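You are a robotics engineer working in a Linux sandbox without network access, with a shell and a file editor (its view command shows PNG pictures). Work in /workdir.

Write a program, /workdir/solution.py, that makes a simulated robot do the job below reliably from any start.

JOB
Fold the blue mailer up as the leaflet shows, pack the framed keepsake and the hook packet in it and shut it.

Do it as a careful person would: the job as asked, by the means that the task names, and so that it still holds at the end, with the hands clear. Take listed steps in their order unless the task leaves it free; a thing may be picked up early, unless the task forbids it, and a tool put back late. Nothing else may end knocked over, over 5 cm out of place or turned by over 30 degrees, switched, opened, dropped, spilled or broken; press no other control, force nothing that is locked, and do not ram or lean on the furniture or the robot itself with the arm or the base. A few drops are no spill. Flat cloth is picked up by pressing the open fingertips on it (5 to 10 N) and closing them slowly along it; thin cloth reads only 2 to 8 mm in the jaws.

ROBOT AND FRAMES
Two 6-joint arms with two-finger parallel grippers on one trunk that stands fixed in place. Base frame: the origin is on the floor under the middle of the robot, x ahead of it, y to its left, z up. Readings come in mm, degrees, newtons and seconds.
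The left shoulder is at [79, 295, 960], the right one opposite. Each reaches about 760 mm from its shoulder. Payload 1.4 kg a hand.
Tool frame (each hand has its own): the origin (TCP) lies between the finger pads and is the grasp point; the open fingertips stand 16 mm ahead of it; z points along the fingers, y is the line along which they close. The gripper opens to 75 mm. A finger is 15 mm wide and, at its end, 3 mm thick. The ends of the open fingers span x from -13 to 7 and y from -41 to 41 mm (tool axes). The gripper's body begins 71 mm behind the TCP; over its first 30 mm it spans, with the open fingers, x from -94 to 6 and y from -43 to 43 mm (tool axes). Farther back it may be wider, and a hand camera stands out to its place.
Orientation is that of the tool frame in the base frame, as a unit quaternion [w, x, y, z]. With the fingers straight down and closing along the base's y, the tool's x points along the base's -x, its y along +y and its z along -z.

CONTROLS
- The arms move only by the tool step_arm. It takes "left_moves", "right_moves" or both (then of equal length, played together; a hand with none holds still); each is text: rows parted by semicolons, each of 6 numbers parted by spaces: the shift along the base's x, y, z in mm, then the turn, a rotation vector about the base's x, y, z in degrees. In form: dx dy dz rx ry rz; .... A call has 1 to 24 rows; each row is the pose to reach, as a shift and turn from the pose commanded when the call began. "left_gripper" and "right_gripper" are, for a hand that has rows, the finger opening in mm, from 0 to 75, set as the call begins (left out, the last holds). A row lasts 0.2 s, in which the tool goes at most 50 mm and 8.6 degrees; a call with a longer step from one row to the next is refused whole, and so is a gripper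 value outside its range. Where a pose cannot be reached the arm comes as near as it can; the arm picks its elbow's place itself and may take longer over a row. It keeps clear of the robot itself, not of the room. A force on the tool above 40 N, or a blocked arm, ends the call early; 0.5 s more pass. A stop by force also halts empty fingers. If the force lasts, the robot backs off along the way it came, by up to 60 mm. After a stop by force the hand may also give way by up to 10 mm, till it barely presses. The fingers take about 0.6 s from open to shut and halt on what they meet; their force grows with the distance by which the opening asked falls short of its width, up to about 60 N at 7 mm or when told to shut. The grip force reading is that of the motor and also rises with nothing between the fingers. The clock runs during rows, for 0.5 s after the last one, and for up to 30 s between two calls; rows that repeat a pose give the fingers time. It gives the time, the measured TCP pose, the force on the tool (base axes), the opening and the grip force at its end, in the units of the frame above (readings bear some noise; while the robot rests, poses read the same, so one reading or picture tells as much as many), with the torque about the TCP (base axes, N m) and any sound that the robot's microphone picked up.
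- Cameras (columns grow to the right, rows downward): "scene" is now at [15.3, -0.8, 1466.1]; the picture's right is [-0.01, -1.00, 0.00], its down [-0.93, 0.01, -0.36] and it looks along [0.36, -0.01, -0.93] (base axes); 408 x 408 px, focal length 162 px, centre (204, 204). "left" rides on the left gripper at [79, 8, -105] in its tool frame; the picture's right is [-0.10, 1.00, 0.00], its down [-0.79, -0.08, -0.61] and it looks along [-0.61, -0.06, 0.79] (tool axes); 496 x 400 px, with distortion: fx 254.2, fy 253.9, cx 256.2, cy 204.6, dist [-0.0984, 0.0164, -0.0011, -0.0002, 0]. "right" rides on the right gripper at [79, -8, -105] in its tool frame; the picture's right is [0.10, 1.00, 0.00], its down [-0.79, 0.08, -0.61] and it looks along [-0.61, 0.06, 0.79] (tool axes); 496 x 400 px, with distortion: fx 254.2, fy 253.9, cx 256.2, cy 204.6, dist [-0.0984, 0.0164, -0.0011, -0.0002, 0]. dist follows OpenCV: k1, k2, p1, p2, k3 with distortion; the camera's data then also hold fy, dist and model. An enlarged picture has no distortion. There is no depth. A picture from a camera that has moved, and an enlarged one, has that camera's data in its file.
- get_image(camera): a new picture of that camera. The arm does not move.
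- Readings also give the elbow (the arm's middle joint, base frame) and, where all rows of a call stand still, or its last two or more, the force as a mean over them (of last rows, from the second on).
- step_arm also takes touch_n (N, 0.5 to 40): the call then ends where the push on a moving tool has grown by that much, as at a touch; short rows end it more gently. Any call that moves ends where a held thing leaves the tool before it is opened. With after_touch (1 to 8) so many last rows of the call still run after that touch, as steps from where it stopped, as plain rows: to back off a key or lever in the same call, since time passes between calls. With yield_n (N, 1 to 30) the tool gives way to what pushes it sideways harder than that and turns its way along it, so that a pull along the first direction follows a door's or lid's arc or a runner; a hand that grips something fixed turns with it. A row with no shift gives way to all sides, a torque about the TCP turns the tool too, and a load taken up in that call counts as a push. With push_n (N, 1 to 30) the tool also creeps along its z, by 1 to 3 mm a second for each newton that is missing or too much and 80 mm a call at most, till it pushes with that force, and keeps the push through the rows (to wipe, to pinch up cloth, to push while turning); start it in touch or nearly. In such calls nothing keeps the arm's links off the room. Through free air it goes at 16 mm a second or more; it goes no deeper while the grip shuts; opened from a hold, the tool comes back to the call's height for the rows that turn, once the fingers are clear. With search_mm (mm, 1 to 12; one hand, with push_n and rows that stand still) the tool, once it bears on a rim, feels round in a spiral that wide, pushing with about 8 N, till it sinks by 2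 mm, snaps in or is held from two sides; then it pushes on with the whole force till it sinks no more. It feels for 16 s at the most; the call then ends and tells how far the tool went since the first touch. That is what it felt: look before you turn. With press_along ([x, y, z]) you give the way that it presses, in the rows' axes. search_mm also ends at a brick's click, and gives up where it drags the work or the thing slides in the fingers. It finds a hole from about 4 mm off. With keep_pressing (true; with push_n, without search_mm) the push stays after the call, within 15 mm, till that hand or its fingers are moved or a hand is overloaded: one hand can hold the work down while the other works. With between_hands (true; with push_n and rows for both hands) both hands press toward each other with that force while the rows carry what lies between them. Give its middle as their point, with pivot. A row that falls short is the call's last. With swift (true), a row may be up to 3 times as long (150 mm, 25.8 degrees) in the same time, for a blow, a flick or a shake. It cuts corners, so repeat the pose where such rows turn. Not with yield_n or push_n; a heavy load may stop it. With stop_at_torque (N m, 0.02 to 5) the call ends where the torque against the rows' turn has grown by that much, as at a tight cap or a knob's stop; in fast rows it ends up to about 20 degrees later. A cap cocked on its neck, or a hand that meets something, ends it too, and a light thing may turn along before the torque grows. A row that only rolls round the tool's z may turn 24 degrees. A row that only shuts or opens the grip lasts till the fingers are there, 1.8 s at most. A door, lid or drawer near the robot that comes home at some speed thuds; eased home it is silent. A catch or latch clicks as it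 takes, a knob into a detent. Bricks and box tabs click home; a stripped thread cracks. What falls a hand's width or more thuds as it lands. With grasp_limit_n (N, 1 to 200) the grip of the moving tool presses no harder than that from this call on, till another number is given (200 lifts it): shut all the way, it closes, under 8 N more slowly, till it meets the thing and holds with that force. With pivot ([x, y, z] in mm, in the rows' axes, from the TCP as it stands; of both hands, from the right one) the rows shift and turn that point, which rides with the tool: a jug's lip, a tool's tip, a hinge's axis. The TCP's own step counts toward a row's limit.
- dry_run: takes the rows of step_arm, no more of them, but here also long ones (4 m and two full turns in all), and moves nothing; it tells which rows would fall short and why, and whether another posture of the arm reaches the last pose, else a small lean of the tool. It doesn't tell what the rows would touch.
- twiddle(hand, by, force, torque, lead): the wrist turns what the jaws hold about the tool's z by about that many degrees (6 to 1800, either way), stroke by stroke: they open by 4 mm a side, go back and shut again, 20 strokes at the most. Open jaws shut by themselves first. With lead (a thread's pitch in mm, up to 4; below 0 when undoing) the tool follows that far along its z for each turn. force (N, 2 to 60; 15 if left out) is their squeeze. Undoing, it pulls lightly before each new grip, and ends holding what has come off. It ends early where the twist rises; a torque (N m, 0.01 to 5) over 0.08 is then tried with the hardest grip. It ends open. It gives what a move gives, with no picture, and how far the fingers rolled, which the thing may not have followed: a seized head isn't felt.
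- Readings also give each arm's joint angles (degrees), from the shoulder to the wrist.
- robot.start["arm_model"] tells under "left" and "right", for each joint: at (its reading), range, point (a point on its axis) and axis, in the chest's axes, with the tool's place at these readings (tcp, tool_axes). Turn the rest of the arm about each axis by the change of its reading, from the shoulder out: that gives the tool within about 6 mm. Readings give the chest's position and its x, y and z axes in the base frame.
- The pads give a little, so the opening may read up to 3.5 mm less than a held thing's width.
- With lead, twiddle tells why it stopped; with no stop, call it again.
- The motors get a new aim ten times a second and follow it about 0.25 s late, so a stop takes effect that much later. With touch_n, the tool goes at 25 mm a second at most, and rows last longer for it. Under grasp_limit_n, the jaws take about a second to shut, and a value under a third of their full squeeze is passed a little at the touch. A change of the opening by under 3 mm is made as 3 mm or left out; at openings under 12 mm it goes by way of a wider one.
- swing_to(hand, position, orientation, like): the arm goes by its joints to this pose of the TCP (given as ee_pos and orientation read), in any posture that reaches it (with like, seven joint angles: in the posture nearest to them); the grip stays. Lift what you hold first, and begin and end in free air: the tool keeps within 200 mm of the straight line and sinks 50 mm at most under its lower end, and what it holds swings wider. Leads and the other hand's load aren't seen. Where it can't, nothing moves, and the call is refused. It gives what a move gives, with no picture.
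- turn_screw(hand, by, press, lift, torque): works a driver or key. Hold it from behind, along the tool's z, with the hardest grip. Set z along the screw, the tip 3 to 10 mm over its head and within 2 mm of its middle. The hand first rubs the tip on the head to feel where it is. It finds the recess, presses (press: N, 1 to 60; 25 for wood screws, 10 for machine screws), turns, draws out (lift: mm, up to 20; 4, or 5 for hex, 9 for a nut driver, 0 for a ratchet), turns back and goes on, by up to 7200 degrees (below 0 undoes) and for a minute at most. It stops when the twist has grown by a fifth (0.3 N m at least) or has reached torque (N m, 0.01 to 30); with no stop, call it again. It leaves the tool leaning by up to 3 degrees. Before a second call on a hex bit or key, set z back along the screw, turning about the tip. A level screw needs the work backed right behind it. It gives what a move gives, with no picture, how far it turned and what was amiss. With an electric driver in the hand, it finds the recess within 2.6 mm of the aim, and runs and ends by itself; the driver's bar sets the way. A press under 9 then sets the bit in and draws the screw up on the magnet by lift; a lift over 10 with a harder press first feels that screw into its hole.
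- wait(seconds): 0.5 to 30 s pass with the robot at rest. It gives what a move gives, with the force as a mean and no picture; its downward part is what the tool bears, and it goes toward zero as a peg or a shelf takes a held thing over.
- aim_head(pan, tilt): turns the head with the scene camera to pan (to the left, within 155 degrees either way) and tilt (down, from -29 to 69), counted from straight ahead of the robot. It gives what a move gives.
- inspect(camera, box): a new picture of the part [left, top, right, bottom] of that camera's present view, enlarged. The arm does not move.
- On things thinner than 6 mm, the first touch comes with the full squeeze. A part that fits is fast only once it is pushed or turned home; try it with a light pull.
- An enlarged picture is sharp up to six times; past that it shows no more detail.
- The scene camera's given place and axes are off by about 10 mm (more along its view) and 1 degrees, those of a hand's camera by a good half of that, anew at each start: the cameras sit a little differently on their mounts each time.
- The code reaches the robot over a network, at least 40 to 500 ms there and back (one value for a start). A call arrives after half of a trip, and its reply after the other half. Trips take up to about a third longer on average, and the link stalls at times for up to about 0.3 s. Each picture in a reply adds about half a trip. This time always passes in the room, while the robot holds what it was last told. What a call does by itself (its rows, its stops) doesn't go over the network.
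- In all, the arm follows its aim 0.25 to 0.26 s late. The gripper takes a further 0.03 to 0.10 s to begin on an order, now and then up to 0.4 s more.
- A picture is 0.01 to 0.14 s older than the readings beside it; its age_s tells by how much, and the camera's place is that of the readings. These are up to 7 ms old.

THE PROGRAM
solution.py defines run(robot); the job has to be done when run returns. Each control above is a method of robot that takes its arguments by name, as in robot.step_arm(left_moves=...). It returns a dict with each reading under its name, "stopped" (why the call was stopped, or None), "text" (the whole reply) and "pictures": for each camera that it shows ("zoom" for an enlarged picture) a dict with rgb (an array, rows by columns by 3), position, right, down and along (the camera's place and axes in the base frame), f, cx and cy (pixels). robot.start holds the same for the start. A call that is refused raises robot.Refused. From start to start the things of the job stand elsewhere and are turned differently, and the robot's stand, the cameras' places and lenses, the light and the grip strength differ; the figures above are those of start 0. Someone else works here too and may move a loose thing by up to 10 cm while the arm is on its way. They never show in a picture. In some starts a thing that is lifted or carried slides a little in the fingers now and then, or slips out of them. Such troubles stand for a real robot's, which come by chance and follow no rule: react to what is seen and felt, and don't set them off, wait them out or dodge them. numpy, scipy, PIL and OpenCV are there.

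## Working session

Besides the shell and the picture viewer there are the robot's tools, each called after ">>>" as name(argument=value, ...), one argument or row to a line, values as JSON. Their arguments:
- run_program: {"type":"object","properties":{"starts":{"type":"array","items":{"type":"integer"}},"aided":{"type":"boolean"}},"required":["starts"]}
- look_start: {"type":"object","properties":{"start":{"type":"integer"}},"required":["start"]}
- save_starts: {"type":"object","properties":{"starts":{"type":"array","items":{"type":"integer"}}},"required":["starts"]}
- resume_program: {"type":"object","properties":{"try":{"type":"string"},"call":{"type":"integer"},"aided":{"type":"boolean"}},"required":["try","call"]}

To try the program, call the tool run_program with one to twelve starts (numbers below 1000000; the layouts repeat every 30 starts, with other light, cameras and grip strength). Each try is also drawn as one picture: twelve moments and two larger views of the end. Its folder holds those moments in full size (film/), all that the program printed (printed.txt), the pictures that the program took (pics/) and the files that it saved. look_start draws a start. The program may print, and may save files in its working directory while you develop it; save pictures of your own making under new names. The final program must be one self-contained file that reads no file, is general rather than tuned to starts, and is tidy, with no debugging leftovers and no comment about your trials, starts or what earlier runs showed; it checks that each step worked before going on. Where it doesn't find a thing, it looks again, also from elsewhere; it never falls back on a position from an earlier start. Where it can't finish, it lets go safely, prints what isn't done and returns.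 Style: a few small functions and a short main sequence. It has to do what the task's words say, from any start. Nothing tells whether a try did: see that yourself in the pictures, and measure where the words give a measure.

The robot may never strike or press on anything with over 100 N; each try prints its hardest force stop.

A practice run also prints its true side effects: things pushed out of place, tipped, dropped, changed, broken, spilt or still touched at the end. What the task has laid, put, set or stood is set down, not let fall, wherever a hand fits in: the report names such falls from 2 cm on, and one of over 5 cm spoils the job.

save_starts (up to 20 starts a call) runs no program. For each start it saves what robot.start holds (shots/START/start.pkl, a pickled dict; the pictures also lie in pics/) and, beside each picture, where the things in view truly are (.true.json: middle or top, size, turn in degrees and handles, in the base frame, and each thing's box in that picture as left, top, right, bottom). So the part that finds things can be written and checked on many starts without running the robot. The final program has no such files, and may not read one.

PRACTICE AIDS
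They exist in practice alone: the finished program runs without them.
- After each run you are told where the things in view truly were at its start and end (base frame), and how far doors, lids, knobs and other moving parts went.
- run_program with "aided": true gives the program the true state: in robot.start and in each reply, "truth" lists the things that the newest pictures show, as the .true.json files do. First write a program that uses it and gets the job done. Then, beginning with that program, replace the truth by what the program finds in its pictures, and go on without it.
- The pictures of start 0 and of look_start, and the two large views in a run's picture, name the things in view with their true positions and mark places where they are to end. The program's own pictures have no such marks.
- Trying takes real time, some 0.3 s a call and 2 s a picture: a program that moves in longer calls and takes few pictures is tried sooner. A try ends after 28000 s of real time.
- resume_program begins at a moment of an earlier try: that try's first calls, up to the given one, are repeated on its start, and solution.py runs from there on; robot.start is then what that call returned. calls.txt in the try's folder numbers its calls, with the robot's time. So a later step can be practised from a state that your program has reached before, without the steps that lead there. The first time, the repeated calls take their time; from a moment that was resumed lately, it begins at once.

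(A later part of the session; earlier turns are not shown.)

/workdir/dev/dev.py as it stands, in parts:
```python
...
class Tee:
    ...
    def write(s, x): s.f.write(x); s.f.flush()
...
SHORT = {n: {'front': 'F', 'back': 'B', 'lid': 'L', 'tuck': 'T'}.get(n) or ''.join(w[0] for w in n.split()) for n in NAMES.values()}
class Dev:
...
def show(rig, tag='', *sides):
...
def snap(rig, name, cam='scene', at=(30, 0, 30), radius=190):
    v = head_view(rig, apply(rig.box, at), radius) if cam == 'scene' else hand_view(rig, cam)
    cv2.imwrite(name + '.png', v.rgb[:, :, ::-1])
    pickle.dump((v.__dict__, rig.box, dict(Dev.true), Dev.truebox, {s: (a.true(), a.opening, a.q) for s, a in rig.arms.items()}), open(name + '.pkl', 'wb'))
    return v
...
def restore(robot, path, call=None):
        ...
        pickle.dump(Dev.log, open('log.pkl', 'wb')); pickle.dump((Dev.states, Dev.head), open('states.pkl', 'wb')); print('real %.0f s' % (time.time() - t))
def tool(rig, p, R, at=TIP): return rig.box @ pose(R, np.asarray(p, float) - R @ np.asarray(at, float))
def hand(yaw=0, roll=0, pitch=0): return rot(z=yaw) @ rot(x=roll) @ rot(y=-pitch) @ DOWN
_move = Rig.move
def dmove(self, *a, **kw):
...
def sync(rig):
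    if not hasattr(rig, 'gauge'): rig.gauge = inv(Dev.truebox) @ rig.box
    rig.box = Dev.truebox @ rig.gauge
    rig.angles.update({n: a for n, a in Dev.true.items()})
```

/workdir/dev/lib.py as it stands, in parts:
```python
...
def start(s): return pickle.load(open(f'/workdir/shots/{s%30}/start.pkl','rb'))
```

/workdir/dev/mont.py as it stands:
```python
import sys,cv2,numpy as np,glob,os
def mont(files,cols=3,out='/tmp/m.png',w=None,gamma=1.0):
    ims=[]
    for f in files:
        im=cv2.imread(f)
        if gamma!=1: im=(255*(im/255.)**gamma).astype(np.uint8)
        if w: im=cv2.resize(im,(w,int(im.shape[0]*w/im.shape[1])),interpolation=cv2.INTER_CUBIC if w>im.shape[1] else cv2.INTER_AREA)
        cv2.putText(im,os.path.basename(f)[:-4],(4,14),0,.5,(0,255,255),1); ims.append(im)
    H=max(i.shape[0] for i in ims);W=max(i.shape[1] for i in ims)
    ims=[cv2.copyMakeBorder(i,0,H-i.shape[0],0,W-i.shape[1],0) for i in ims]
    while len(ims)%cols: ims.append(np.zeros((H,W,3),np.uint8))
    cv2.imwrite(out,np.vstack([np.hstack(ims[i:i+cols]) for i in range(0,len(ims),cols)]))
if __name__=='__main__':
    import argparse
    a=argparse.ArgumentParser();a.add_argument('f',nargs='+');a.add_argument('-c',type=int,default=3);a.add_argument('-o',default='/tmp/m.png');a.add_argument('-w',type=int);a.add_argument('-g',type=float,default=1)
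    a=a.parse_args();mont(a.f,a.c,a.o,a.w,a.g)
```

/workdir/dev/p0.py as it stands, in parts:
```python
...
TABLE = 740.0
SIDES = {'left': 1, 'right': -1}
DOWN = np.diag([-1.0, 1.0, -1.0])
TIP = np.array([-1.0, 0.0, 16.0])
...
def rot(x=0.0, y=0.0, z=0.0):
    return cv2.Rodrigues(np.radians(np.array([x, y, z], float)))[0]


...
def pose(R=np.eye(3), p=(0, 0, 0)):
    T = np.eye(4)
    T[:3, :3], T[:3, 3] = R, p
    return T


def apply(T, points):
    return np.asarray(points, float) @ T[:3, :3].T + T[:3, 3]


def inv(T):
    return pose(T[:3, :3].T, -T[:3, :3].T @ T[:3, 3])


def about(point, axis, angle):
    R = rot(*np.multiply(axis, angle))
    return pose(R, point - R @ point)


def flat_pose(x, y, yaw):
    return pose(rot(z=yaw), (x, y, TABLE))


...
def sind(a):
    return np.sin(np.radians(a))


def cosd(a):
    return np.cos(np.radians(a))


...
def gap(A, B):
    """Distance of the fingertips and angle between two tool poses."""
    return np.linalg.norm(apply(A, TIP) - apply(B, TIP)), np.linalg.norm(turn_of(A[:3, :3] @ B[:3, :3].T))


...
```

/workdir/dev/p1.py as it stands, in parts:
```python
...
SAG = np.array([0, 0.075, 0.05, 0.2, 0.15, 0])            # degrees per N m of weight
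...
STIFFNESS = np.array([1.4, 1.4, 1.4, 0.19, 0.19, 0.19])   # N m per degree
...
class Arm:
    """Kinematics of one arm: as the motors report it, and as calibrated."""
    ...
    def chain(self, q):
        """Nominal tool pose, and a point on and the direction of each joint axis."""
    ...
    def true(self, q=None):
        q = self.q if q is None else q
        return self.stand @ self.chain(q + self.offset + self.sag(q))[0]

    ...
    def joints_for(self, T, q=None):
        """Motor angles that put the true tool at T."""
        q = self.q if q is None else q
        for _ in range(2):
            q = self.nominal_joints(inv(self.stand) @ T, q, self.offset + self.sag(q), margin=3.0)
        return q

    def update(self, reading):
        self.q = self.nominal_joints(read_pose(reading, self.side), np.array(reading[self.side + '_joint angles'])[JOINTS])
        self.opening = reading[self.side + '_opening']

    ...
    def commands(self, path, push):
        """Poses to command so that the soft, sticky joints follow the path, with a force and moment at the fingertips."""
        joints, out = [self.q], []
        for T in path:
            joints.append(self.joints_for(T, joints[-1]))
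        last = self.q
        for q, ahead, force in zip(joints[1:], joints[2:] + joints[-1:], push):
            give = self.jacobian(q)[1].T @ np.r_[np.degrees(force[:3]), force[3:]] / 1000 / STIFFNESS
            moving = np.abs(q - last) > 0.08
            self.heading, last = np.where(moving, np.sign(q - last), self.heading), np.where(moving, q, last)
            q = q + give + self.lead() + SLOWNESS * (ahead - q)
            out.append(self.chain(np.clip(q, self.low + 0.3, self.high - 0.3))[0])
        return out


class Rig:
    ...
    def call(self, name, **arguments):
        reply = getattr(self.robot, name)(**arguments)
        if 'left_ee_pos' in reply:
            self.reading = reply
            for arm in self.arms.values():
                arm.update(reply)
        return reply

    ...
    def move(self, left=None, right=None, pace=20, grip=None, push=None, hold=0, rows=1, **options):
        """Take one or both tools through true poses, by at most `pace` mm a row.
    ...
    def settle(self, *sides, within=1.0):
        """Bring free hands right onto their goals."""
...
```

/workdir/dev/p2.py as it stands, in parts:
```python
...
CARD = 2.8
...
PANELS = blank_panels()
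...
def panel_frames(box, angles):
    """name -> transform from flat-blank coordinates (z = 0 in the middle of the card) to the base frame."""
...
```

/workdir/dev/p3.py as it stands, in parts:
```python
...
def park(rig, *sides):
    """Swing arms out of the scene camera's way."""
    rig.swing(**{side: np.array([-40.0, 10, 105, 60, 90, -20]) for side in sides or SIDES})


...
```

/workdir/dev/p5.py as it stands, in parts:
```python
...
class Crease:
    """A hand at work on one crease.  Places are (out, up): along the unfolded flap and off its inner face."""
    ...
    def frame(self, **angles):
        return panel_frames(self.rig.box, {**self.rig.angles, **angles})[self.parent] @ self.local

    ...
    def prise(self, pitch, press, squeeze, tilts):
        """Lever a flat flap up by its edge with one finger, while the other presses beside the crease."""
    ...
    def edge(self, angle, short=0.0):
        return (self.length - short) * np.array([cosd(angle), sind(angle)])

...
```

View /tmp/m.png

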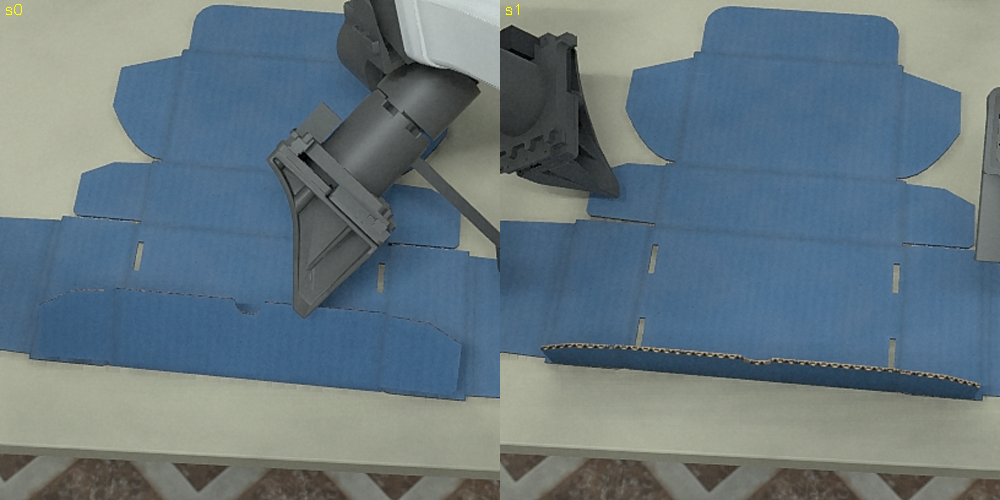

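View /workdir/start0/pics/000_scene.png

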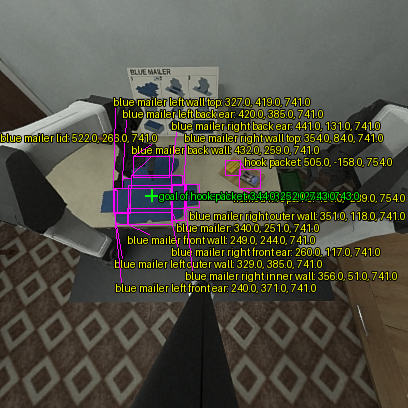

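```bash
cd /workdir && ls runs/021_start6 runs/021_start6/film runs/00[3-8]* | head -120; cat dev/mk.sh dev/lib.py dev/last.sh; cat shots/6/*.true.json 2>/dev/null | head -5; ls shots/6 shots/6/pics
```

```text
runs/003_start9:
blank.png
calls.txt
film
film.png
goods.png
leaf.png
pics
printed.txt
s.png
solution.py

runs/004_start9:
bl0.pkl
bl0.png
bl1.pkl
bl1.png
bl2.pkl
bl2.png
bl3.pkl
bl3.png
calls.txt
film
film.png
g0_0.pkl
g0_0.png
g0_75.pkl
g0_75.png
g1_0.pkl
g1_0.png
g1_75.pkl
g1_75.png
g2_0.pkl
g2_0.png
g2_75.pkl
g2_75.png
goods.pkl
goods.png
h0.pkl
h0.png
h0z.pkl
h0z.png
hg0.pkl
hg0.png
hg75.pkl
hg75.png
leaf.pkl
leaf.png
log.pkl
pics
printed.txt
solution.py

runs/005_start6:
calls.txt
film
film.png
log.pkl
pics
printed.txt
r0.pkl
r0.png
r1.pkl
r1.png
r2.pkl
r2.png
s0.pkl
s0.png
s1.pkl
s1.png
s2.pkl
s2.png
solution.py

runs/006_start24:
calls.txt
film
film.png
log.pkl
out.txt
pics
printed.txt
s15a.pkl
s15a.png
s15b.pkl
s15b.png
s30a.pkl
s30a.png
s30b.pkl
s30b.png
s45a.pkl
s45a.png
s45b.pkl
s45b.png
s8a.pkl
s8a.png
s8b.pkl
s8b.png
solution.py

runs/007_start10:
calls.txt
film
film.png
log.pkl
out.txt
pics
printed.txt
s110a.pkl
s110a.png
s130a.pkl
s130a.png
s150a.pkl
s150a.png
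s170a.pkl
s170a.png
s90a.pkl
s90a.png
send.pkl
send.png
#!/bin/bash
cd /workdir/dev; cat p[0-9].py dev.py "$@" > ../solution.py; python3 -m py_compile ../solution.py
import glob
exec(''.join(open(f).read() for f in sorted(glob.glob('/workdir/dev/p[0-9].py')))+open('/workdir/dev/dev.py').read())
def start(s): return pickle.load(open(f'/workdir/shots/{s%30}/start.pkl','rb'))
#!/bin/bash
# print out.txt of the newest run(s)
cd /workdir/runs; n=$(ls -d * | tail -1 | cut -d_ -f1); for d in ${n}_*; do echo "--- $d"; cat $d/out.txt; done; ln -sfn /workdir/runs/$(ls -d * | tail -1) /workdir/dev/last
shots/6:
pics
start.pkl

shots/6/pics:
000_left.json
000_left.png
000_left.true.json
000_right.json
000_right.png
000_right.true.json
000_scene.json
000_scene.png
000_scene.true.json
```

View /workdir/runs/004_start9/leaf.png

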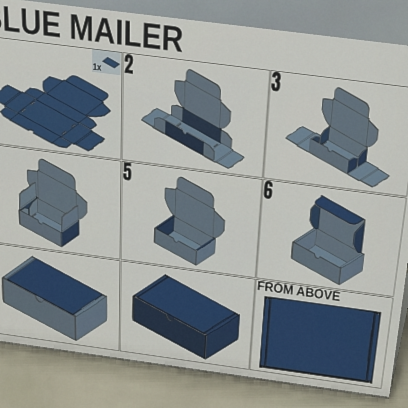

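View /workdir/runs/021_start6/film.png

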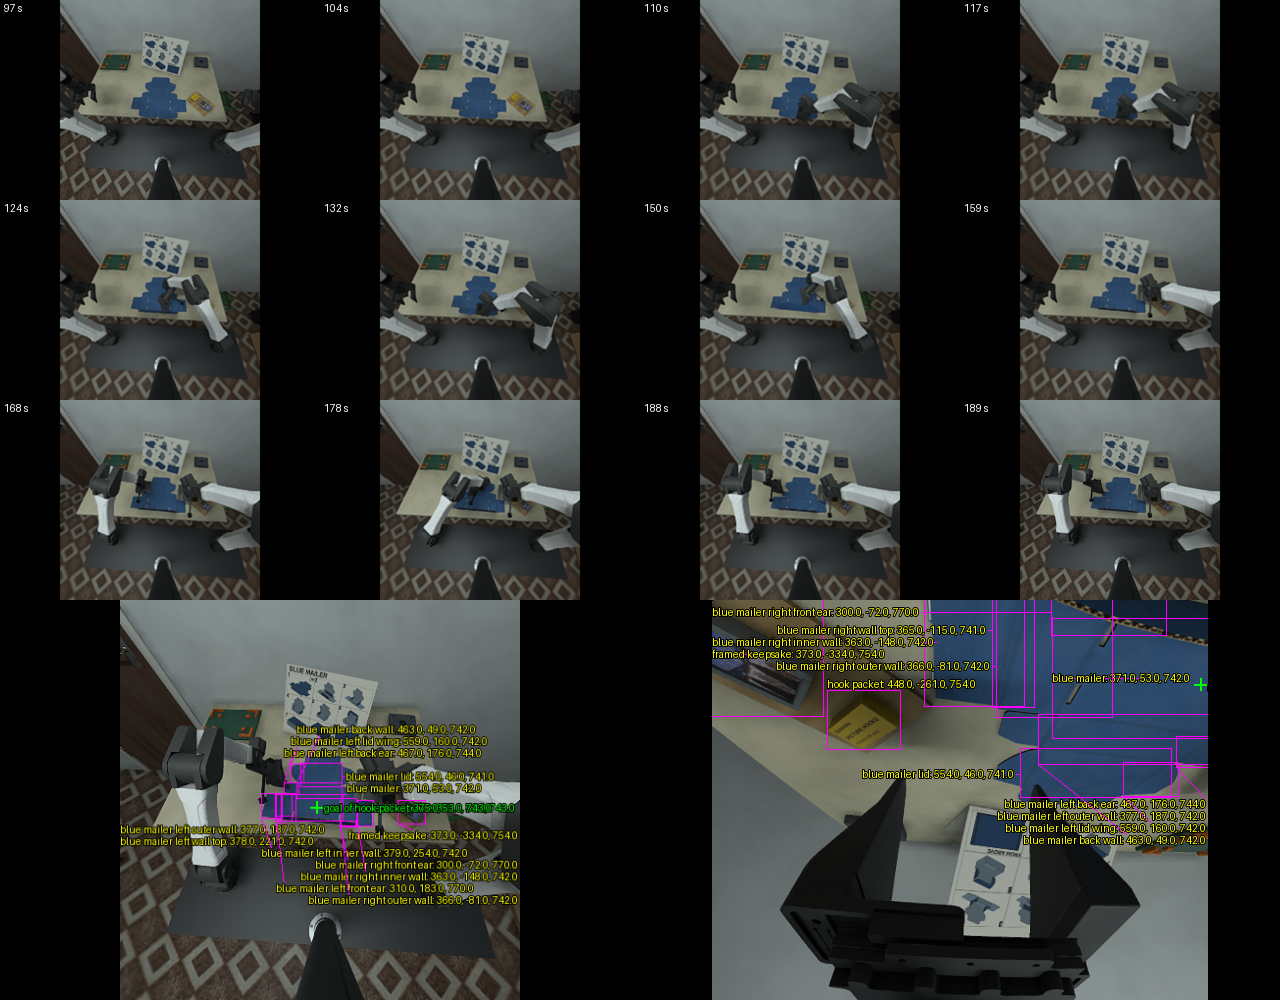

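```bash
cd /workdir && python3 -c "
import json
d=json.load(open('shots/6/pics/000_scene.true.json'))
for t in d: print(t)
"; cat runs/021_start6/printed.txt | tail -20
```

```text
time_s
things
```

```bash
cd /workdir/dev && python3 mont.py ../runs/004_start9/g0_75.png ../runs/004_start9/g1_75.png ../runs/004_start9/g2_0.png ../runs/004_start9/hg75.png ../runs/004_start9/hg0.png ../runs/004_start9/g0_0.png -c 3 -w 450 -g 0.6; python3 -c "
import json
d=json.load(open('../shots/6/pics/000_scene.true.json'))['things']
for t in d[:7]: print(t)
print([t['name'] for t in d])
"
```

```text
{'name': 'blue mailer', 'centre': [372.0, 51.0, 741.0], 'size': [206.0, 123.0, 3.0], 'yaw': -91.0, 'tilt': 0, 'foot_top_z': [740.0, 743.0], 'box': [148, 197, 201, 233]}
{'name': 'framed keepsake', 'centre': [372.0, -333.0, 754.0], 'size': [58.0, 88.0, 17.0], 'yaw': 138.0, 'tilt': 0, 'foot_top_z': [746.0, 763.0], 'box': [250, 184, 275, 205]}
{'name': 'blue mailer inside', 'top': [376.0, 51.0, 743.0], 'size': [162.0, 96.0], 'yaw': -91.0}
{'name': 'hook packet', 'centre': [447.0, -260.0, 754.0], 'size': [70.0, 44.0, 17.0], 'yaw': 129.0, 'tilt': 0, 'foot_top_z': [746.0, 763.0], 'box': [232, 175, 250, 192]}
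{'name': 'goods board', 'centre': [404.0, -302.0, 743.0], 'size': [140.0, 200.0, 6.0], 'yaw': 134.0, 'tilt': 0, 'foot_top_z': [740.0, 746.0], 'box': [225, 170, 281, 215]}
{'name': 'blue mailer right inner wall', 'centre': [369.0, -150.0, 741.0], 'handles': [[369.0, -173.0, 741.0]], 'moves': 'turns', 'axis': [-1.0, 0.01, 0.0], 'pivot': [370.0, -120.0, 741.0], 'now': 0.0, 'shut_open': [90.0, 0.0], 'box': [211, 193, 231, 219]}
{'name': 'blue mailer front wall', 'centre': [280.0, 52.0, 741.0], 'moves': 'turns', 'axis': [0.01, 1.0, 0.0], 'pivot': [310.0, 51.0, 741.0], 'now': 0.0, 'shut_open': [90.0, 0.0], 'box': [151, 223, 203, 248]}
['blue mailer', 'framed keepsake', 'blue mailer inside', 'hook packet', 'goods board', 'blue mailer right inner wall', 'blue mailer front wall', 'blue mailer right wall top', 'blue mailer left front ear', 'blue mailer right outer wall', 'blue mailer right front ear', 'blue mailer left outer wall', 'blue mailer right back ear', 'blue mailer left wall top', 'blue mailer back wall', 'blue mailer left inner wall']
```

View /tmp/m.png

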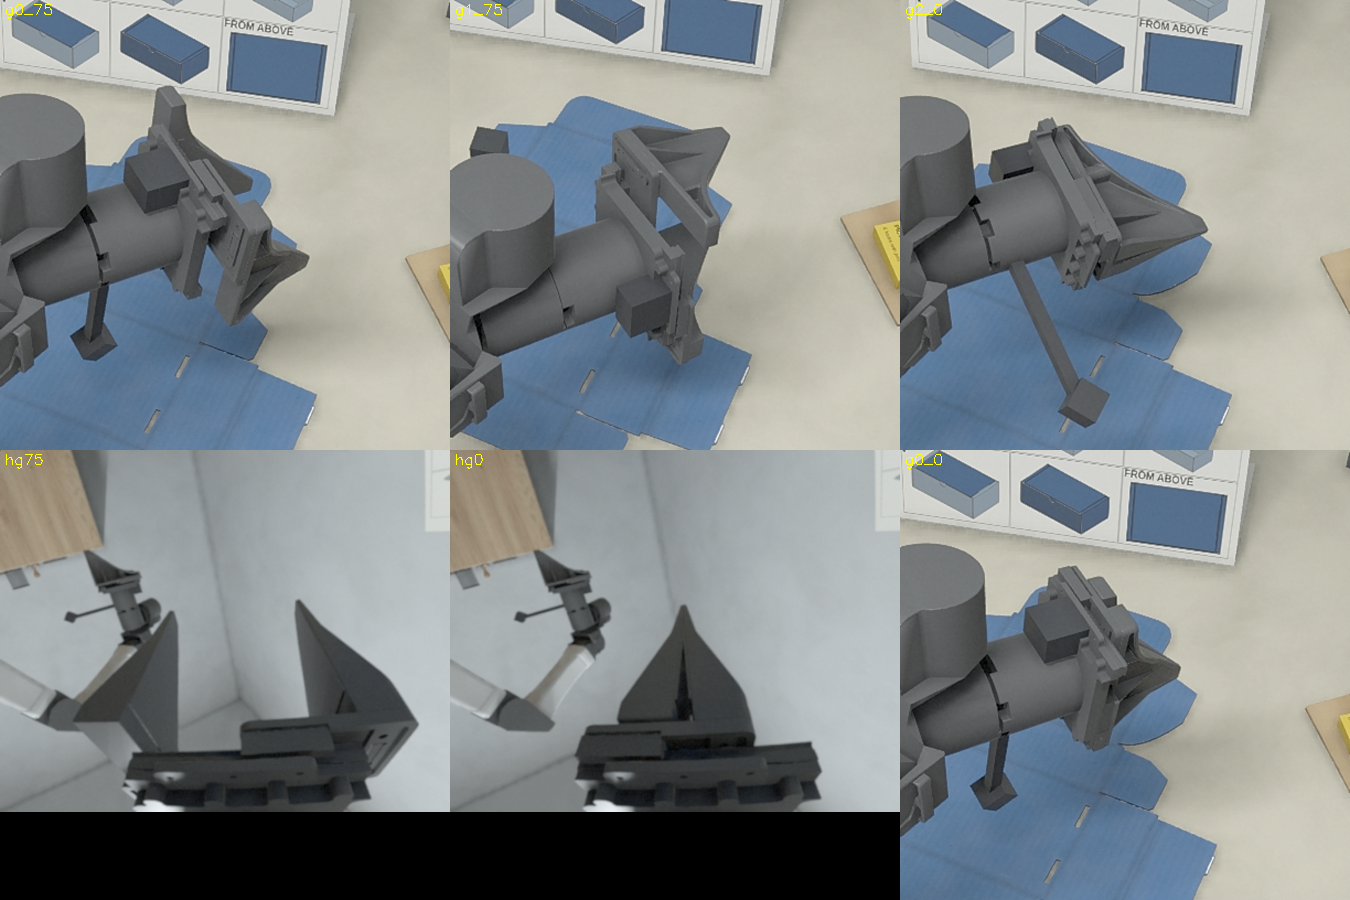

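```bash
cd /workdir/dev && cat > geo.py <<'EOF'
exec(open('/workdir/dev/lib.py').read())
def _hull_pts(tip, base, z0, z1, step=4):
    out=[]
    for t in np.linspace(0,1,int(abs(z1-z0)/step)+2):
        x0,x1,y0,y1=(1-t)*np.array(tip)+t*np.array(base); z=z0+t*(z1-z0)
        xs=np.linspace(x0,x1,int((x1-x0)/step)+2); ys=np.linspace(y0,y1,int(abs(y1-y0)/step)+2)
        out+= [(x,y,z) for x in xs for y in (y0,y1)]+[(x,y,z) for x in (x0,x1) for y in ys]
    return np.array(out)
_F=_hull_pts((-8,7,0,3),(-85,6,0,28),16,-66)
_BODY=_hull_pts((-94,6,-43,43),(-94,6,-43,43),-71,-101,6)
_MOT=np.array([(-44+30*cosd(a),30*sind(a),z) for a in range(0,360,15) for z in range(-105,-195,-8)])
def hand_parts(o,side):
    s=SIDES[side]; cam=np.array((87,8*s,-115.))
    sph=np.array([(cosd(a)*cosd(b),sind(a)*cosd(b),sind(b)) for a in range(0,360,30) for b in range(-75,90,30)])
    f=np.vstack([_F+(0,o/2,0),(_F+(0,o/2,0))*(1,-1,1)])
    return {'tip':f[f[:,2]>-14],'finger':f[f[:,2]<=-14],'body':_BODY,'motor':_MOT,'cam':np.vstack([cam+18*sph,np.linspace((-20,0,-150),cam,25)])}
def arm_parts(arm,q):
    T,p,ax=arm.chain(q); sph=np.array([(cosd(a)*cosd(b),sind(a)*cosd(b),sind(b)) for a in range(0,360,30) for b in range(-75,90,30)])
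    return {'wrist':np.vstack([p[3]+42*sph,p[4]+42*sph]),'fore':np.vstack([c+32*sph for c in np.linspace(p[2],p[3],12)])}
def poly_dist(P,outline):
    A=np.array(outline,float); B=np.roll(A,-1,0); d=B-A
    t=np.clip(((P[:,None,:2]-A)*d).sum(2)/(d*d).sum(1),0,1)
    e=np.linalg.norm(P[:,None,:2]-A-t[...,None]*d,axis=2).min(1)
    x,y=P[:,0,None],P[:,1,None]
    ins=(((A[:,1]>y)!=(B[:,1]>y))&(x<A[:,0]+(y-A[:,1])*d[:,0]/np.where(d[:,1]==0,1e-9,d[:,1]))).sum(1)%2==1
    thru=ins&(np.abs(P[:,2])<3.5)
    return np.where(thru,-e,np.hypot(np.where(ins,0,e),P[:,2])-1.4)
def clearance(arm,T,q,o,box,angles,ignore=(),others=None):
    parts={k:apply(T,v) for k,v in hand_parts(o,arm.side).items()}; parts.update(arm_parts(arm,q))
    out=[]; fr=panel_frames(box,angles)
    for k,P in parts.items():
        out.append((P[:,2].min()-TABLE,k,'table'))
        for n,F in fr.items():
            if (k,n) in ignore or (k in('tip','finger') and n in ignore): continue
            L=apply(inv(F),P)
            if np.abs(L[:,2]).min()>30: continue
            out.append((poly_dist(L,PANELS[n][3]).min(),k,SHORT.get(n,n)))
        for n,Q in (others or {}).items():
            from scipy.spatial import cKDTree
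            out.append((cKDTree(Q).query(P)[0].min(),k,n))
    return sorted(out),parts
def check(arm,T,o,box,angles,ignore=(),tag='',q0=None,n=3,others=None,quiet=False):
    q=arm.joints_for(T,arm.q if q0 is None else q0); arm.q=q; A=arm.true(q); d,a=gap(A,T)
    c,parts=clearance(arm,A,q,o,box,angles,ignore,others)
    if not quiet: print('%-14s q%s miss %.0fmm %.0fdeg |'%(tag,np.round(q).astype(int),d,a),', '.join('%s-%s %.0f'%(k,m,x) for x,k,m in c[:n] if x<25))
    return np.vstack(list(parts.values()))
S6=start(6)
def arms(): 
    A={s:Arm(S6,s) for s in SIDES}
    for a in A.values(): a.q=np.array([0,60,90,50,90,0.])
    return A
EOF
cat > /tmp/t1.py <<'EOF'
exec(open('/workdir/dev/geo.py').read())
def ear_tool(F,beta,r0,d0,s=1):
    z=-np.array([sind(beta),s*cosd(beta),0]); x=np.array([-cosd(beta),s*sind(beta),0]); y=np.cross(z,x)
    return F@pose(np.array([x,y,z]).T,(61.5+r0,s*(100+d0),0))
for bx in ((385,40),(435,180),(385,180),(435,40)):
  print(bx); A=arms(); a=A['left']; box=flat_pose(*bx,0)
  for psi,th,ph,o in ((30,0,15,50),(30,0,30,3),(15,30,30,3),(8,60,15,3),(8,85,0,3),(5,120,-15,3),(5,147,-25,3)):
    b=box@about(np.array([-61.5,0,0]),(0,-1,0),psi); ang={'front':85,'back':th,'left back ear':ph}
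    T=ear_tool(panel_frames(b,ang)['left back ear'],30,38,32)
    if o>3: ang['left back ear']=0
    check(a,T,o,b,ang,ignore=('left back ear',),tag=str((psi,th,ph)))
EOF
python3 /tmp/t1.py
```

```text
(385, 40)
(30, 0, 15)    q[  1  66  53  85  32 -52] miss 0mm 5deg | finger-lw 8, body-lw 11, tip-lw 19
(30, 0, 30)    q[  3  59  61  75  40 -36] miss 0mm 0deg | finger-lw -2, body-lw 8, tip-lw 8
(15, 30, 30)   q[  3  48  83  48  41 -35] miss 0mm 0deg | finger-lw -2, body-lw 8, tip-lw 8
(8, 60, 15)    q[  2  43  98  34  33 -59] miss 0mm 0deg | finger-lw -5, body-lw 4, tip-lw 7
(8, 85, 0)     q[  1  39 107  28  30 -88] miss 0mm 0deg | finger-lw -5, body-lw 3, tip-lw 7
(5, 120, -15)  q[   2   32  125    8   33 -115] miss 0mm 0deg | finger-lw -5, body-lw 4, tip-lw 7
(5, 147, -25)  q[   6   32  149  -41   43 -115] miss 0mm 7deg | finger-lw -11, body-lw -1, tip-lw 4
(435, 180)
(30, 0, 15)    q[-15  67  44  85  38 -56] miss 0mm 22deg | finger-lw 17, tip-lw 19, tip-B 24
(30, 0, 30)    q[-13  66  42  85  45 -47] miss 0mm 12deg | tip-B 14, finger-lw 14, tip-lw 15
(15, 30, 30)   q[-13  70  40  85  44 -58] miss 0mm 1deg | finger-lw -0, tip-lw 9, body-lw 10
(8, 60, 15)    q[-16  65  55  79  36 -89] miss 0mm 0deg | finger-lw -5, body-lw 4, tip-lw 7
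(8, 85, 0)     q[ -17   55   75   68   34 -115] miss 0mm 4deg | finger-lw -9, body-lw -0, tip-lw 5
(5, 120, -15)  q[ -17   35  118   13   36 -115] miss 0mm 19deg | finger-lw -25, body-lw -6, tip-lw -0
(5, 147, -25)  q[ -18   40  142  -46   32 -115] miss 0mm 26deg | finger-lw -21, body-lw -9, body-lfe -6
(385, 180)
(30, 0, 15)    q[-16  60  60  85  41 -63] miss 0mm 17deg | finger-lw 10, tip-lw 17, tip-B 25
(30, 0, 30)    q[-14  59  58  85  47 -53] miss 0mm 7deg | finger-lw 7, tip-lw 12, tip-B 13
(15, 30, 30)   q[-14  57  67  75  44 -62] miss 0mm 0deg | finger-lw -2, body-lw 8, tip-lw 8
(8, 60, 15)    q[-18  54  78  70  36 -92] miss 0mm 0deg | finger-lw -5, body-lw 4, tip-lw 7
(8, 85, 0)     q[ -19   45   94   59   35 -115] miss 0mm 6deg | finger-lw -11, body-lw -1, tip-lw 4
(5, 120, -15)  q[ -18   27  131    8   37 -115] miss 0mm 22deg | finger-lw -23, body-lw -8, tip-lw -1
(5, 147, -25)  q[ -20   38  155  -56   33 -115] miss 0mm 28deg | finger-lw -17, body-lw -11, body-lfe -7
(435, 40)
(30, 0, 15)    q[  0  74  36  85  31 -44] miss 0mm 11deg | finger-lw 9, tip-lw 19, body-lw 22
(30, 0, 30)    q[  3  72  33  85  40 -33] miss 0mm 3deg | finger-lw 3, tip-lw 10, tip-B 13
(15, 30, 30)   q[  3  60  60  60  41 -36] miss 0mm 0deg | finger-lw -2, body-lw 8, tip-lw 8
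(8, 60, 15)    q[  1  53  79  43  33 -59] miss 0mm 0deg | finger-lw -5, body-lw 4, tip-lw 7
(8, 85, 0)     q[  1  47  91  36  30 -89] miss 0mm 0deg | finger-lw -5, body-lw 3, tip-lw 7
(5, 120, -15)  q[   2   39  111   15   33 -115] miss 0mm 0deg | finger-lw -5, body-lw 4, tip-lw 7
(5, 147, -25)  q[   5   36  137  -33   43 -115] miss 0mm 8deg | finger-lw -12, body-lw -0, tip-lw 4
```

```bash
cd /workdir/dev && cat > /tmp/t2.py <<'EOF'
exec(open('/workdir/dev/geo.py').read())
import itertools
def ear_tool(F,beta,r0,d0,s,flip):
    z=-np.array([sind(beta),s*cosd(beta),0]); x=np.array([-cosd(beta),s*sind(beta),0])*(-1 if flip else 1); y=np.cross(z,x)
    return F@pose(np.array([x,y,z]).T,(61.5+r0,s*(100+d0),0))
for side,flip,beta in (('left',1,45),('right',1,45),('right',1,38),('right',0,22)):
  s=SIDES[side]; E=side+' back ear'
  for bx in ((385,40),(435,180),(385,180),(435,40)):
    print(side,flip,beta,bx); A=arms(); a=A[side]; box=flat_pose(*bx,0)
    a.q=np.array([0,60,90,50,90-50*s,s*(100 if flip else -30.)])
    for psi,th,ph,o in ((35,0,20,50),(20,30,20,3),(8,85,0,3),(5,147,-15,3)):
        b=box@about(np.array([-61.5,0,0]),(0,-1,0),psi); ang={'front':85,'back':th,E:ph}
        T=ear_tool(panel_frames(b,ang)[E],beta,40,34,s,flip)
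        if o>3: ang[E]=0
        check(a,T,o,b,ang,ignore=(E,),tag=str((psi,th,ph)))
EOF
python3 /tmp/t2.py
```

```text
left 1 45 (385, 40)
(35, 0, 20)    q[ -2  55  73  85  48 115] miss 0mm 3deg | tip-lo 22, cam-lw 24, finger-lo 24
(20, 30, 20)   q[ -2  51  84  67  49 115] miss 0mm 0deg | tip-B 16, cam-lw 19, tip-lo 22
(8, 85, 0)     q[ -3  45 105  29  45  85] miss 0mm 0deg | cam-lw 12, tip-B 16, tip-lo 22
(5, 147, -15)  q[ -3  42 141 -49  44  66] miss 0mm 0deg | cam-lw 11, tip-lo 14, tip-lr 16
left 1 45 (435, 180)
(35, 0, 20)    q[-19  57  63  85  55 111] miss 0mm 18deg | tip-lo 20, finger-lo 23, finger-li 24
(20, 30, 20)   q[-18  64  56  85  55 101] miss 0mm 6deg | tip-B 17, tip-lo 22
(8, 85, 0)     q[-21  63  68  65  47  61] miss 0mm 0deg | cam-lw 12, tip-B 16, tip-lo 22
(5, 147, -15)  q[-24  48 113  -5  32  38] miss 0mm 0deg | cam-lw 11, tip-lo 14, tip-lr 16
left 1 45 (385, 180)
(35, 0, 20)    q[-20  52  75  85  58 106] miss 0mm 13deg | tip-lo 21, finger-lo 24
(20, 30, 20)   q[-20  59  68  85  58  95] miss 0mm 1deg | tip-B 16, cam-lw 20, tip-lo 22
(8, 85, 0)     q[-23  55  86  58  48  58] miss 0mm 0deg | cam-lw 12, tip-B 16, tip-lo 22
(5, 147, -15)  q[-28  43 124  -6  31  32] miss 0mm 0deg | cam-lw 11, tip-lo 14, tip-lr 16
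left 1 45 (435, 40)
(35, 0, 20)    q[ -2  62  61  85  45 115] miss 0mm 11deg | tip-lo 21, finger-lo 22, finger-li 24
(20, 30, 20)   q[ -1  62  61  78  49 115] miss 0mm 0deg | tip-B 16, cam-lw 19, tip-lo 22
(8, 85, 0)     q[-3 53 89 37 45 86] miss 0mm 0deg | cam-lw 12, tip-B 16, tip-lo 22
(5, 147, -15)  q[ -3  45 128 -40  45  67] miss 0mm 0deg | cam-lw 11, tip-lo 14, tip-lr 16
right 1 45 (385, 40)
(35, 0, 20)    q[   6   58  129  -85    5 -115] miss 0mm 49deg | finger-ri -28, body-ri -19, tip-ro -12
(20, 30, 20)   q[   6   64  124  -85    5 -115] miss 0mm 56deg | finger-ri -28, body-ri -19, finger-rr 5
(8, 85, 0)     q[   6   67  123  -85    5 -115] miss 0mm 93deg | finger-ri -28, body-ri -17, body-table -7
(5, 147, -15)  q[   6   69  126  -85    5 -115] miss 1mm 156deg | finger-ri -28, body-table -15, body-ri -6
right 1 45 (435, 180)
(35, 0, 20)    q[  21   70   91  -65    5 -115] miss 0mm 40deg | body-ri -1, finger-ri 3, finger-rr 8
(20, 30, 20)   q[  21   82   79  -79    5 -115] miss 0mm 45deg | finger-ri -24, body-table -16, finger-ro -5
(8, 85, 0)     q[  21   88   74  -85    5 -115] miss 0mm 69deg | body-table -45, wrist-table -29, finger-ri -28
(5, 147, -15)  q[  22   88   80  -85    5 -115] miss 1mm 131deg | body-table -55, finger-table -39, wrist-table -36
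right 1 45 (385, 180)
(35, 0, 20)    q[  23   65  104  -73    5 -115] miss 0mm 39deg | body-ri 0, finger-ri 4, finger-rr 8
(20, 30, 20)   q[  23   76   95  -85    5 -115] miss 0mm 45deg | finger-ri -22, body-table -12, finger-ro -4
(8, 85, 0)     q[  23   79   94  -85    5 -115] miss 0mm 76deg | body-table -32, finger-ri -29, finger-table -16
(5, 147, -15)  q[  24   80   97  -85    5 -115] miss 1mm 138deg | body-table -43, finger-ri -29, finger-table -27
right 1 45 (435, 40)
(35, 0, 20)    q[   5   64  115  -85    5 -115] miss 0mm 48deg | finger-ri -29, body-ri -20, finger-rr -2
(20, 30, 20)   q[   5   69  110  -85    5 -115] miss 0mm 53deg | finger-ri -29, body-ri -20, finger-rr -2
(8, 85, 0)     q[   5   73  109  -85    5 -115] miss 0mm 87deg | finger-ri -28, body-table -20, body-ri -19
(5, 147, -15)  q[   5   73  113  -85    5 -115] miss 1mm 148deg | body-table -29, finger-ri -25, finger-table -14
right 1 38 (385, 40)
(35, 0, 20)    q[   6   58  128  -85    5 -115] miss 0mm 44deg | finger-ri -29, body-ri -20, finger-ro -11
(20, 30, 20)   q[   6   64  124  -85    5 -115] miss 0mm 51deg | finger-ri -29, body-ri -20, finger-rr 4
(8, 85, 0)     q[   6   67  123  -85    5 -115] miss 0mm 91deg | finger-ri -29, body-ri -19, body-table -6
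(5, 147, -15)  q[   6   69  126  -85    5 -115] miss 1mm 154deg | finger-ri -27, body-table -15, body-ri -7
right 1 38 (435, 180)
(35, 0, 20)    q[  21   71   90  -67    5 -115] miss 0mm 36deg | body-ri -3, finger-ri 7, finger-rr 10
(20, 30, 20)   q[  21   83   77  -81    5 -115] miss 0mm 41deg | finger-ri -24, body-table -18, finger-ro -4
(8, 85, 0)     q[  21   88   74  -85    5 -115] miss 0mm 66deg | body-table -43, wrist-table -29, finger-ri -28
(5, 147, -15)  q[  22   88   80  -85    5 -115] miss 1mm 128deg | body-table -55, finger-table -38, wrist-table -35
right 1 38 (385, 180)
(35, 0, 20)    q[  23   67  103  -75    5 -115] miss 0mm 35deg | body-ri -0, finger-ri 8, finger-rr 11
(20, 30, 20)   q[  23   76   94  -85    5 -115] miss 0mm 41deg | finger-ri -22, body-table -12, finger-rr -3
(8, 85, 0)     q[  23   79   94  -85    5 -115] miss 0mm 73deg | body-table -31, finger-ri -28, finger-table -15
(5, 147, -15)  q[  24   80   97  -85    5 -115] miss 1mm 136deg | body-table -43, finger-ri -29, finger-table -27
right 1 38 (435, 40)
(35, 0, 20)    q[   5   64  114  -85    5 -115] miss 0mm 42deg | finger-ri -28, body-ri -21, finger-rr -3
(20, 30, 20)   q[   5   70  109  -85    5 -115] miss 0mm 48deg | finger-ri -28, body-ri -22, finger-rr -3
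(8, 85, 0)     q[   5   73  109  -85    5 -115] miss 0mm 84deg | finger-ri -29, body-ri -20, body-table -19
(5, 147, -15)  q[   6   73  113  -85    5 -115] miss 1mm 147deg | body-table -29, finger-ri -24, finger-table -14
right 0 22 (385, 40)
(35, 0, 20)    q[ 10  50  79  46  28 -25] miss 0mm 0deg | finger-rw 11, tip-rw 19, body-rw 22
(20, 30, 20)   q[ 10  44  95  22  31 -25] miss 0mm 0deg | finger-rw 7, tip-rw 11, tip-B 15
(8, 85, 0)     q[ 10  39 114  -1  24 -65] miss 0mm 0deg | cam-table 3, finger-rw 4, tip-rw 10
(5, 147, -15)  q[  15   41  143  -54   36 -103] miss 0mm 0deg | finger-rw 6, tip-rw 10, tip-ro 15
right 0 22 (435, 180)
(35, 0, 20)    q[24 66 48 37 32  2] miss 0mm 0deg | finger-rw 11, tip-rw 19, body-rw 22
(20, 30, 20)   q[25 59 67 15 38 -3] miss 0mm 0deg | finger-rw 7, tip-rw 11, tip-B 15
(8, 85, 0)     q[ 26  52  92 -14  34 -39] miss 0mm 0deg | cam-table 3, finger-rw 4, tip-rw 10
(5, 147, -15)  q[ 33  50 118 -50  51 -88] miss 0mm 0deg | finger-rw 6, tip-rw 10, tip-ro 15
right 0 22 (385, 180)
(35, 0, 20)    q[26 53 75 21 33  5] miss 0mm 0deg | finger-rw 11, tip-rw 19, body-rw 22
(20, 30, 20)   q[27 49 87  3 39  1] miss 0mm 0deg | finger-rw 7, tip-rw 11, tip-B 15
(8, 85, 0)     q[ 29  46 107 -25  37 -36] miss 0mm 0deg | cam-table 3, finger-rw 4, tip-rw 10
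(5, 147, -15)  q[ 37  48 129 -59  54 -85] miss 0mm 0deg | finger-rw 6, tip-rw 10, tip-ro 15
right 0 22 (435, 40)
(35, 0, 20)    q[  9  63  54  60  28 -27] miss 0mm 0deg | finger-rw 11, tip-rw 19, body-rw 22
(20, 30, 20)   q[  9  54  75  33  31 -27] miss 0mm 0deg | finger-rw 7, tip-rw 11, tip-B 15
(8, 85, 0)     q[  9  47  98  10  24 -68] miss 0mm 0deg | cam-table 3, finger-rw 4, tip-rw 10
(5, 147, -15)  q[  13   44  131  -42   34 -106] miss 0mm 0deg | finger-rw 6, tip-rw 10, tip-ro 15
```

```bash
cd /workdir/dev && python3 - <<'EOF'
s=open('p1.py').read()
s=s.replace("""/ 1000 / STIFFNESS
            moving""","""/ 1000 * (1 / STIFFNESS + SAG)
            moving""")
open('p1.py','w').write(s)
s=open('dev.py').read()
s=s.replace("""def tool(rig, p, R, at=TIP): return rig.box @ pose(R, np.asarray(p, float) - R @ np.asarray(at, float))
def hand(yaw=0, roll=0, pitch=0): return rot(z=yaw) @ rot(x=roll) @ rot(y=-pitch) @ DOWN
""","")
open('dev.py','w').write(s)
EOF
cat > p4.py <<'EOF'

# ---------------------------------------------------------------- basic moves

CORNER = np.array([5.0, 0.0, 16.0])   # the fingertips' foremost corner when the hand leans toward its camera


def hand(yaw=0.0, roll=0.0, pitch=0.0):
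    """Fingers down, then leaned back by pitch and to the right by roll, then turned by yaw."""
    return rot(z=yaw) @ rot(x=roll) @ rot(y=-pitch) @ DOWN


def tool(rig, place, R, point=TIP):
    """The tool pose with one of its points at a place in the mailer's frame."""
    return rig.box @ pose(R, np.asarray(place, float) - R @ point)


def raised(T, height):
    return pose(p=(0, 0, height)) @ T


def hold_down(rig, side, place, R, force=30, opening=30):
    """Press the fingertips on the mailer and leave them there."""
    on = tool(rig, (*place, CARD), R, CORNER)
    rig.move(grip={side: opening}, pace=40, grasp_limit_n=200, **{side: [raised(on, 120), raised(on, 12)]})
    rig.settle(side, within=2)
    rig.move(push={side: (0, 0, -4)}, pace=6, **{side: on})
    rig.move(push={side: (0, 0, -force)}, rows=4, **{side: on})


def let_up(rig, side, height=120):
    """Take the pressure off, then lift the hand."""
    goal = rig.arms[side].goal
    rig.move(rows=3, **{side: goal})
    rig.move(pace=30, **{side: [raised(goal, 10), raised(goal, height)]})
EOF
cat > e15.py <<'EOF'
def ear_tool(F,beta,r0,d0,s):
    z=-np.array([sind(beta),s*cosd(beta),0]); x=np.array([-cosd(beta),s*sind(beta),0])
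    return F@pose(np.array([x,np.cross(z,x),z]).T,(61.5+r0,s*(100+d0),0))
def main(robot):
    rig=restore(robot,'009_start6/ck_cal.pkl'); sync(rig); Dev.trace=('left',)
    c=Crease(rig,'left','front',45,60,flip=True)
    print('prise',c.prise(25,25,18,(10,30,48))); sync(rig); rest=rig.angles['front']
    c.move(c.tool(c.edge(rest)+(8,25),0,25,35),70)
    Dev.trace=('right',)
    hold_down(rig,'right',(25,-50),hand(35,0,20)); sync(rig)
    Dev.trace=('left',)
    depth=22
    at=lambda a,dx=0:c.tool(c.edge(a)+(dx,-depth),0,25,35)
    def force(a,k=1):
        F=c.frame()[:3,:3]@(0,-sind(a),cosd(a))*0.009*(0.45*a)/0.06*k
        return {'left':F}
    c.move([at(rest,8),at(rest,-2)],pace=10)
    for a in (45,65,88): c.move(at(a,-3),push=force(a),pace=6)
    print('checkpoint',Dev.n)
    for o in (45,20): c.move(c.tool(c.edge(88)+(0,-depth),0,25,o/2),o,push=force(88),rows=2)
    Q=lambda a:c.tool(c.edge(a,depth),a-90,25)
    c.move(Q(90),0,push=force(88,.7),grasp_limit_n=60,hold=4)
    for a in (110,130,148): c.move(Q(a),push=force(a,.6),pace=12)
    snap(rig,'s0'); rig.call('wait',seconds=9); show(rig,'held','left','right')
    c.move([Q(120),Q(90)],pace=25)
    Dev.trace=('right',)
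    let_up(rig,'right'); sync(rig); print('checkpoint',Dev.n)
    # tilt
    hinge=lambda psi:rig.box@about(np.array([-61.5,0,0]),(0,-1,0),psi)
    grasp=inv(rig.box)@rig.arms['left'].goal
    def E(psi,th,ph,out=0): return ear_tool(panel_frames(hinge(psi),{'back':th,'right back ear':ph})['right back ear'],24,40,32,-1)@pose(p=(0,0,-out))
    Dev.trace=('left','right')
    rig.move(left=hinge(25)@grasp,right=raised(E(25,0,15,90),40),grip={'right':60},pace=30)
    rig.move(right=E(22,0,15,60)); rig.settle('right'); snap(rig,'s1')
    rig.move(right=E(22,0,15),pace=12)
    rig.move(right=E(22,0,15),grip={'right':0},grasp_limit_n=60,hold=5); snap(rig,'s2')
    print('checkpoint',Dev.n)
    rig.move(grip={'left':30},grasp_limit_n=200,hold=2); rig.move(left=raised(rig.arms['left'].goal,90)); park(rig,'left')
    Dev.trace=('right',)
    for k in ((22,25,15),(20,50,8),(20,75,0),(15,100,-8),(10,125,-15),(8,148,-18)):
        rig.move(right=E(*k),pace=12,push={'right':(0,0,-k[1]/35)})
    snap(rig,'s3'); rig.call('wait',seconds=9); show(rig,'held','right')
    rig.move(right=[E(8,120,-12),E(6,90,0)],pace=20)
    rig.move(grip={'right':30},grasp_limit_n=200,hold=2)
    rig.move(right=E(6,90,0,70)); rig.move(right=raised(rig.arms['right'].goal,80)); snap(rig,'s4'); print(Dev.n)
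EOF
./mk.sh e15.py
```

```text
(no output)
```

>>> resume_program(
  try="009_start6",
  call=64,
  aided=true,
)

```text
start 6: the program ran to its end; ended at 228 s after 68 calls; force stops 0; side effects: none; picture: runs/022_start6/film.png
truly, at the start (base frame, mm): blue mailer middle [372.0, 51.0, 741.0], turned -91.0 degrees; framed keepsake middle [372.0, -333.0, 754.0], turned 138.0 degrees; blue mailer inside top [376.0, 51.0, 743.0], turned -91.0 degrees; hook packet middle [447.0, -260.0, 754.0], turned 129.0 degrees; goods board middle [404.0, -302.0, 743.0], turned 134.0 degrees; blue mailer right inner wall middle [369.0, -150.0, 741.0], turned to 0.0 degrees (shut 90.0, open 0.0); blue mailer front wall middle [280.0, 52.0, 741.0], turned to 0.0 degrees (shut 90.0, open 0.0); blue mailer right wall top middle [370.0, -117.0, 741.0], turned to 0.0 degrees (shut 90.0, open 0.0); blue mailer left front ear middle [283.0, 179.0, 741.0], turned to -0.0 degrees (shut 90.0, open 0.0); blue mailer right outer wall middle [370.0, -83.0, 741.0], turned to 0.0 degrees (shut 90.0, open 0.0); blue mailer right front ear middle [280.0, -75.0, 741.0], turned to -0.0 degrees (shut 90.0, open 0.0); blue mailer left outer wall middle [373.0, 185.0, 741.0], turned to 0.0 degrees (shut 90.0, open 0.0); blue mailer right back ear middle [461.0, -78.0, 741.0], turned to 0.0 degrees (shut 90.0, open 0.0); blue mailer left wall top middle [374.0, 219.0, 741.0], turned to 0.0 degrees (shut 90.0, open 0.0); blue mailer back wall middle [464.0, 50.0, 741.0], turned to -0.0 degrees (shut 90.0, open 0.0); blue mailer left inner wall middle [374.0, 252.0, 741.0], turned to 0.0 degrees (shut 90.0, open 0.0)
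truly, at the end (base frame, mm): blue mailer middle [387.0, 51.0, 742.0], turned -93.0 degrees; framed keepsake middle [372.0, -333.0, 754.0], turned 138.0 degrees; blue mailer inside top [391.0, 50.0, 743.0], turned -93.0 degrees; hook packet middle [447.0, -260.0, 754.0], turned 129.0 degrees; blue mailer right inner wall middle [378.0, -150.0, 742.0], turned to 0.2 degrees (shut 90.0, open 0.0); blue mailer right wall top middle [380.0, -117.0, 742.0], turned to 0.3 degrees (shut 90.0, open 0.0); blue mailer right outer wall middle [381.0, -83.0, 742.0], turned to -0.0 degrees (shut 90.0, open 0.0); blue mailer right back ear middle [472.0, -81.0, 742.0], turned to 0.0 degrees (shut 90.0, open 0.0); goods board middle [405.0, -302.0, 743.0], turned 134.0 degrees; blue mailer right front ear middle [306.0, -73.0, 767.0], turned to 0.0 degrees (shut 90.0, open 0.0); blue mailer right lid wing middle [566.0, -72.0, 742.0], turned to 0.0 degrees (shut 90.0, open 0.0); blue mailer back wall middle [479.0, 47.0, 742.0], turned to -0.0 degrees (shut 90.0, open 0.0); blue mailer front wall middle [311.0, 54.0, 768.0], turned to 61.3 degrees (shut 90.0, open 0.0); blue mailer lid middle [570.0, 42.0, 742.0], turned to 0.0 degrees (shut 90.0, open 0.0); blue mailer left inner wall middle [396.0, 252.0, 744.0], turned to 1.3 degrees (shut 90.0, open 0.0); blue mailer left wall top middle [395.0, 218.0, 742.0], turned to 1.2 degrees (shut 90.0, open 0.0)
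truly, parts that move: blue mailer right inner wall turns from 90 (shut) to 0 (open) degrees: 0 at the start, 0 to 0.2 on the way, 0.2 at the end; blue mailer front wall turns from 90 (shut) to 0 (open) degrees: 0 at the start, 0 to 109.9 on the way, 61.3 at the end; blue mailer right wall top turns from 90 (shut) to 0 (open) degrees: 0 at the start, 0 to 0.3 on the way, 0.3 at the end; blue mailer left front ear turns from 90 (shut) to 0 (open) degrees: -0 at the start, -0.2 to -0 on the way, -0.2 at the end; blue mailer right outer wall turns from 90 (shut) to 0 (open) degrees: 0 at the start, -0.1 to 1.6 on the way, -0 at the end; blue mailer right front ear turns from 90 (shut) to 0 (open) degrees: -0 at the start, -0 to -0 on the way, 0 at the end; blue mailer left outer wall turns from 90 (shut) to 0 (open) degrees: 0 at the start, 0 to 1.8 on the way, 0.7 at the end; blue mailer right back ear turns from 90 (shut) to 0 (open) degrees: 0 at the start, 0 to 0 on the way, 0 at the end
```

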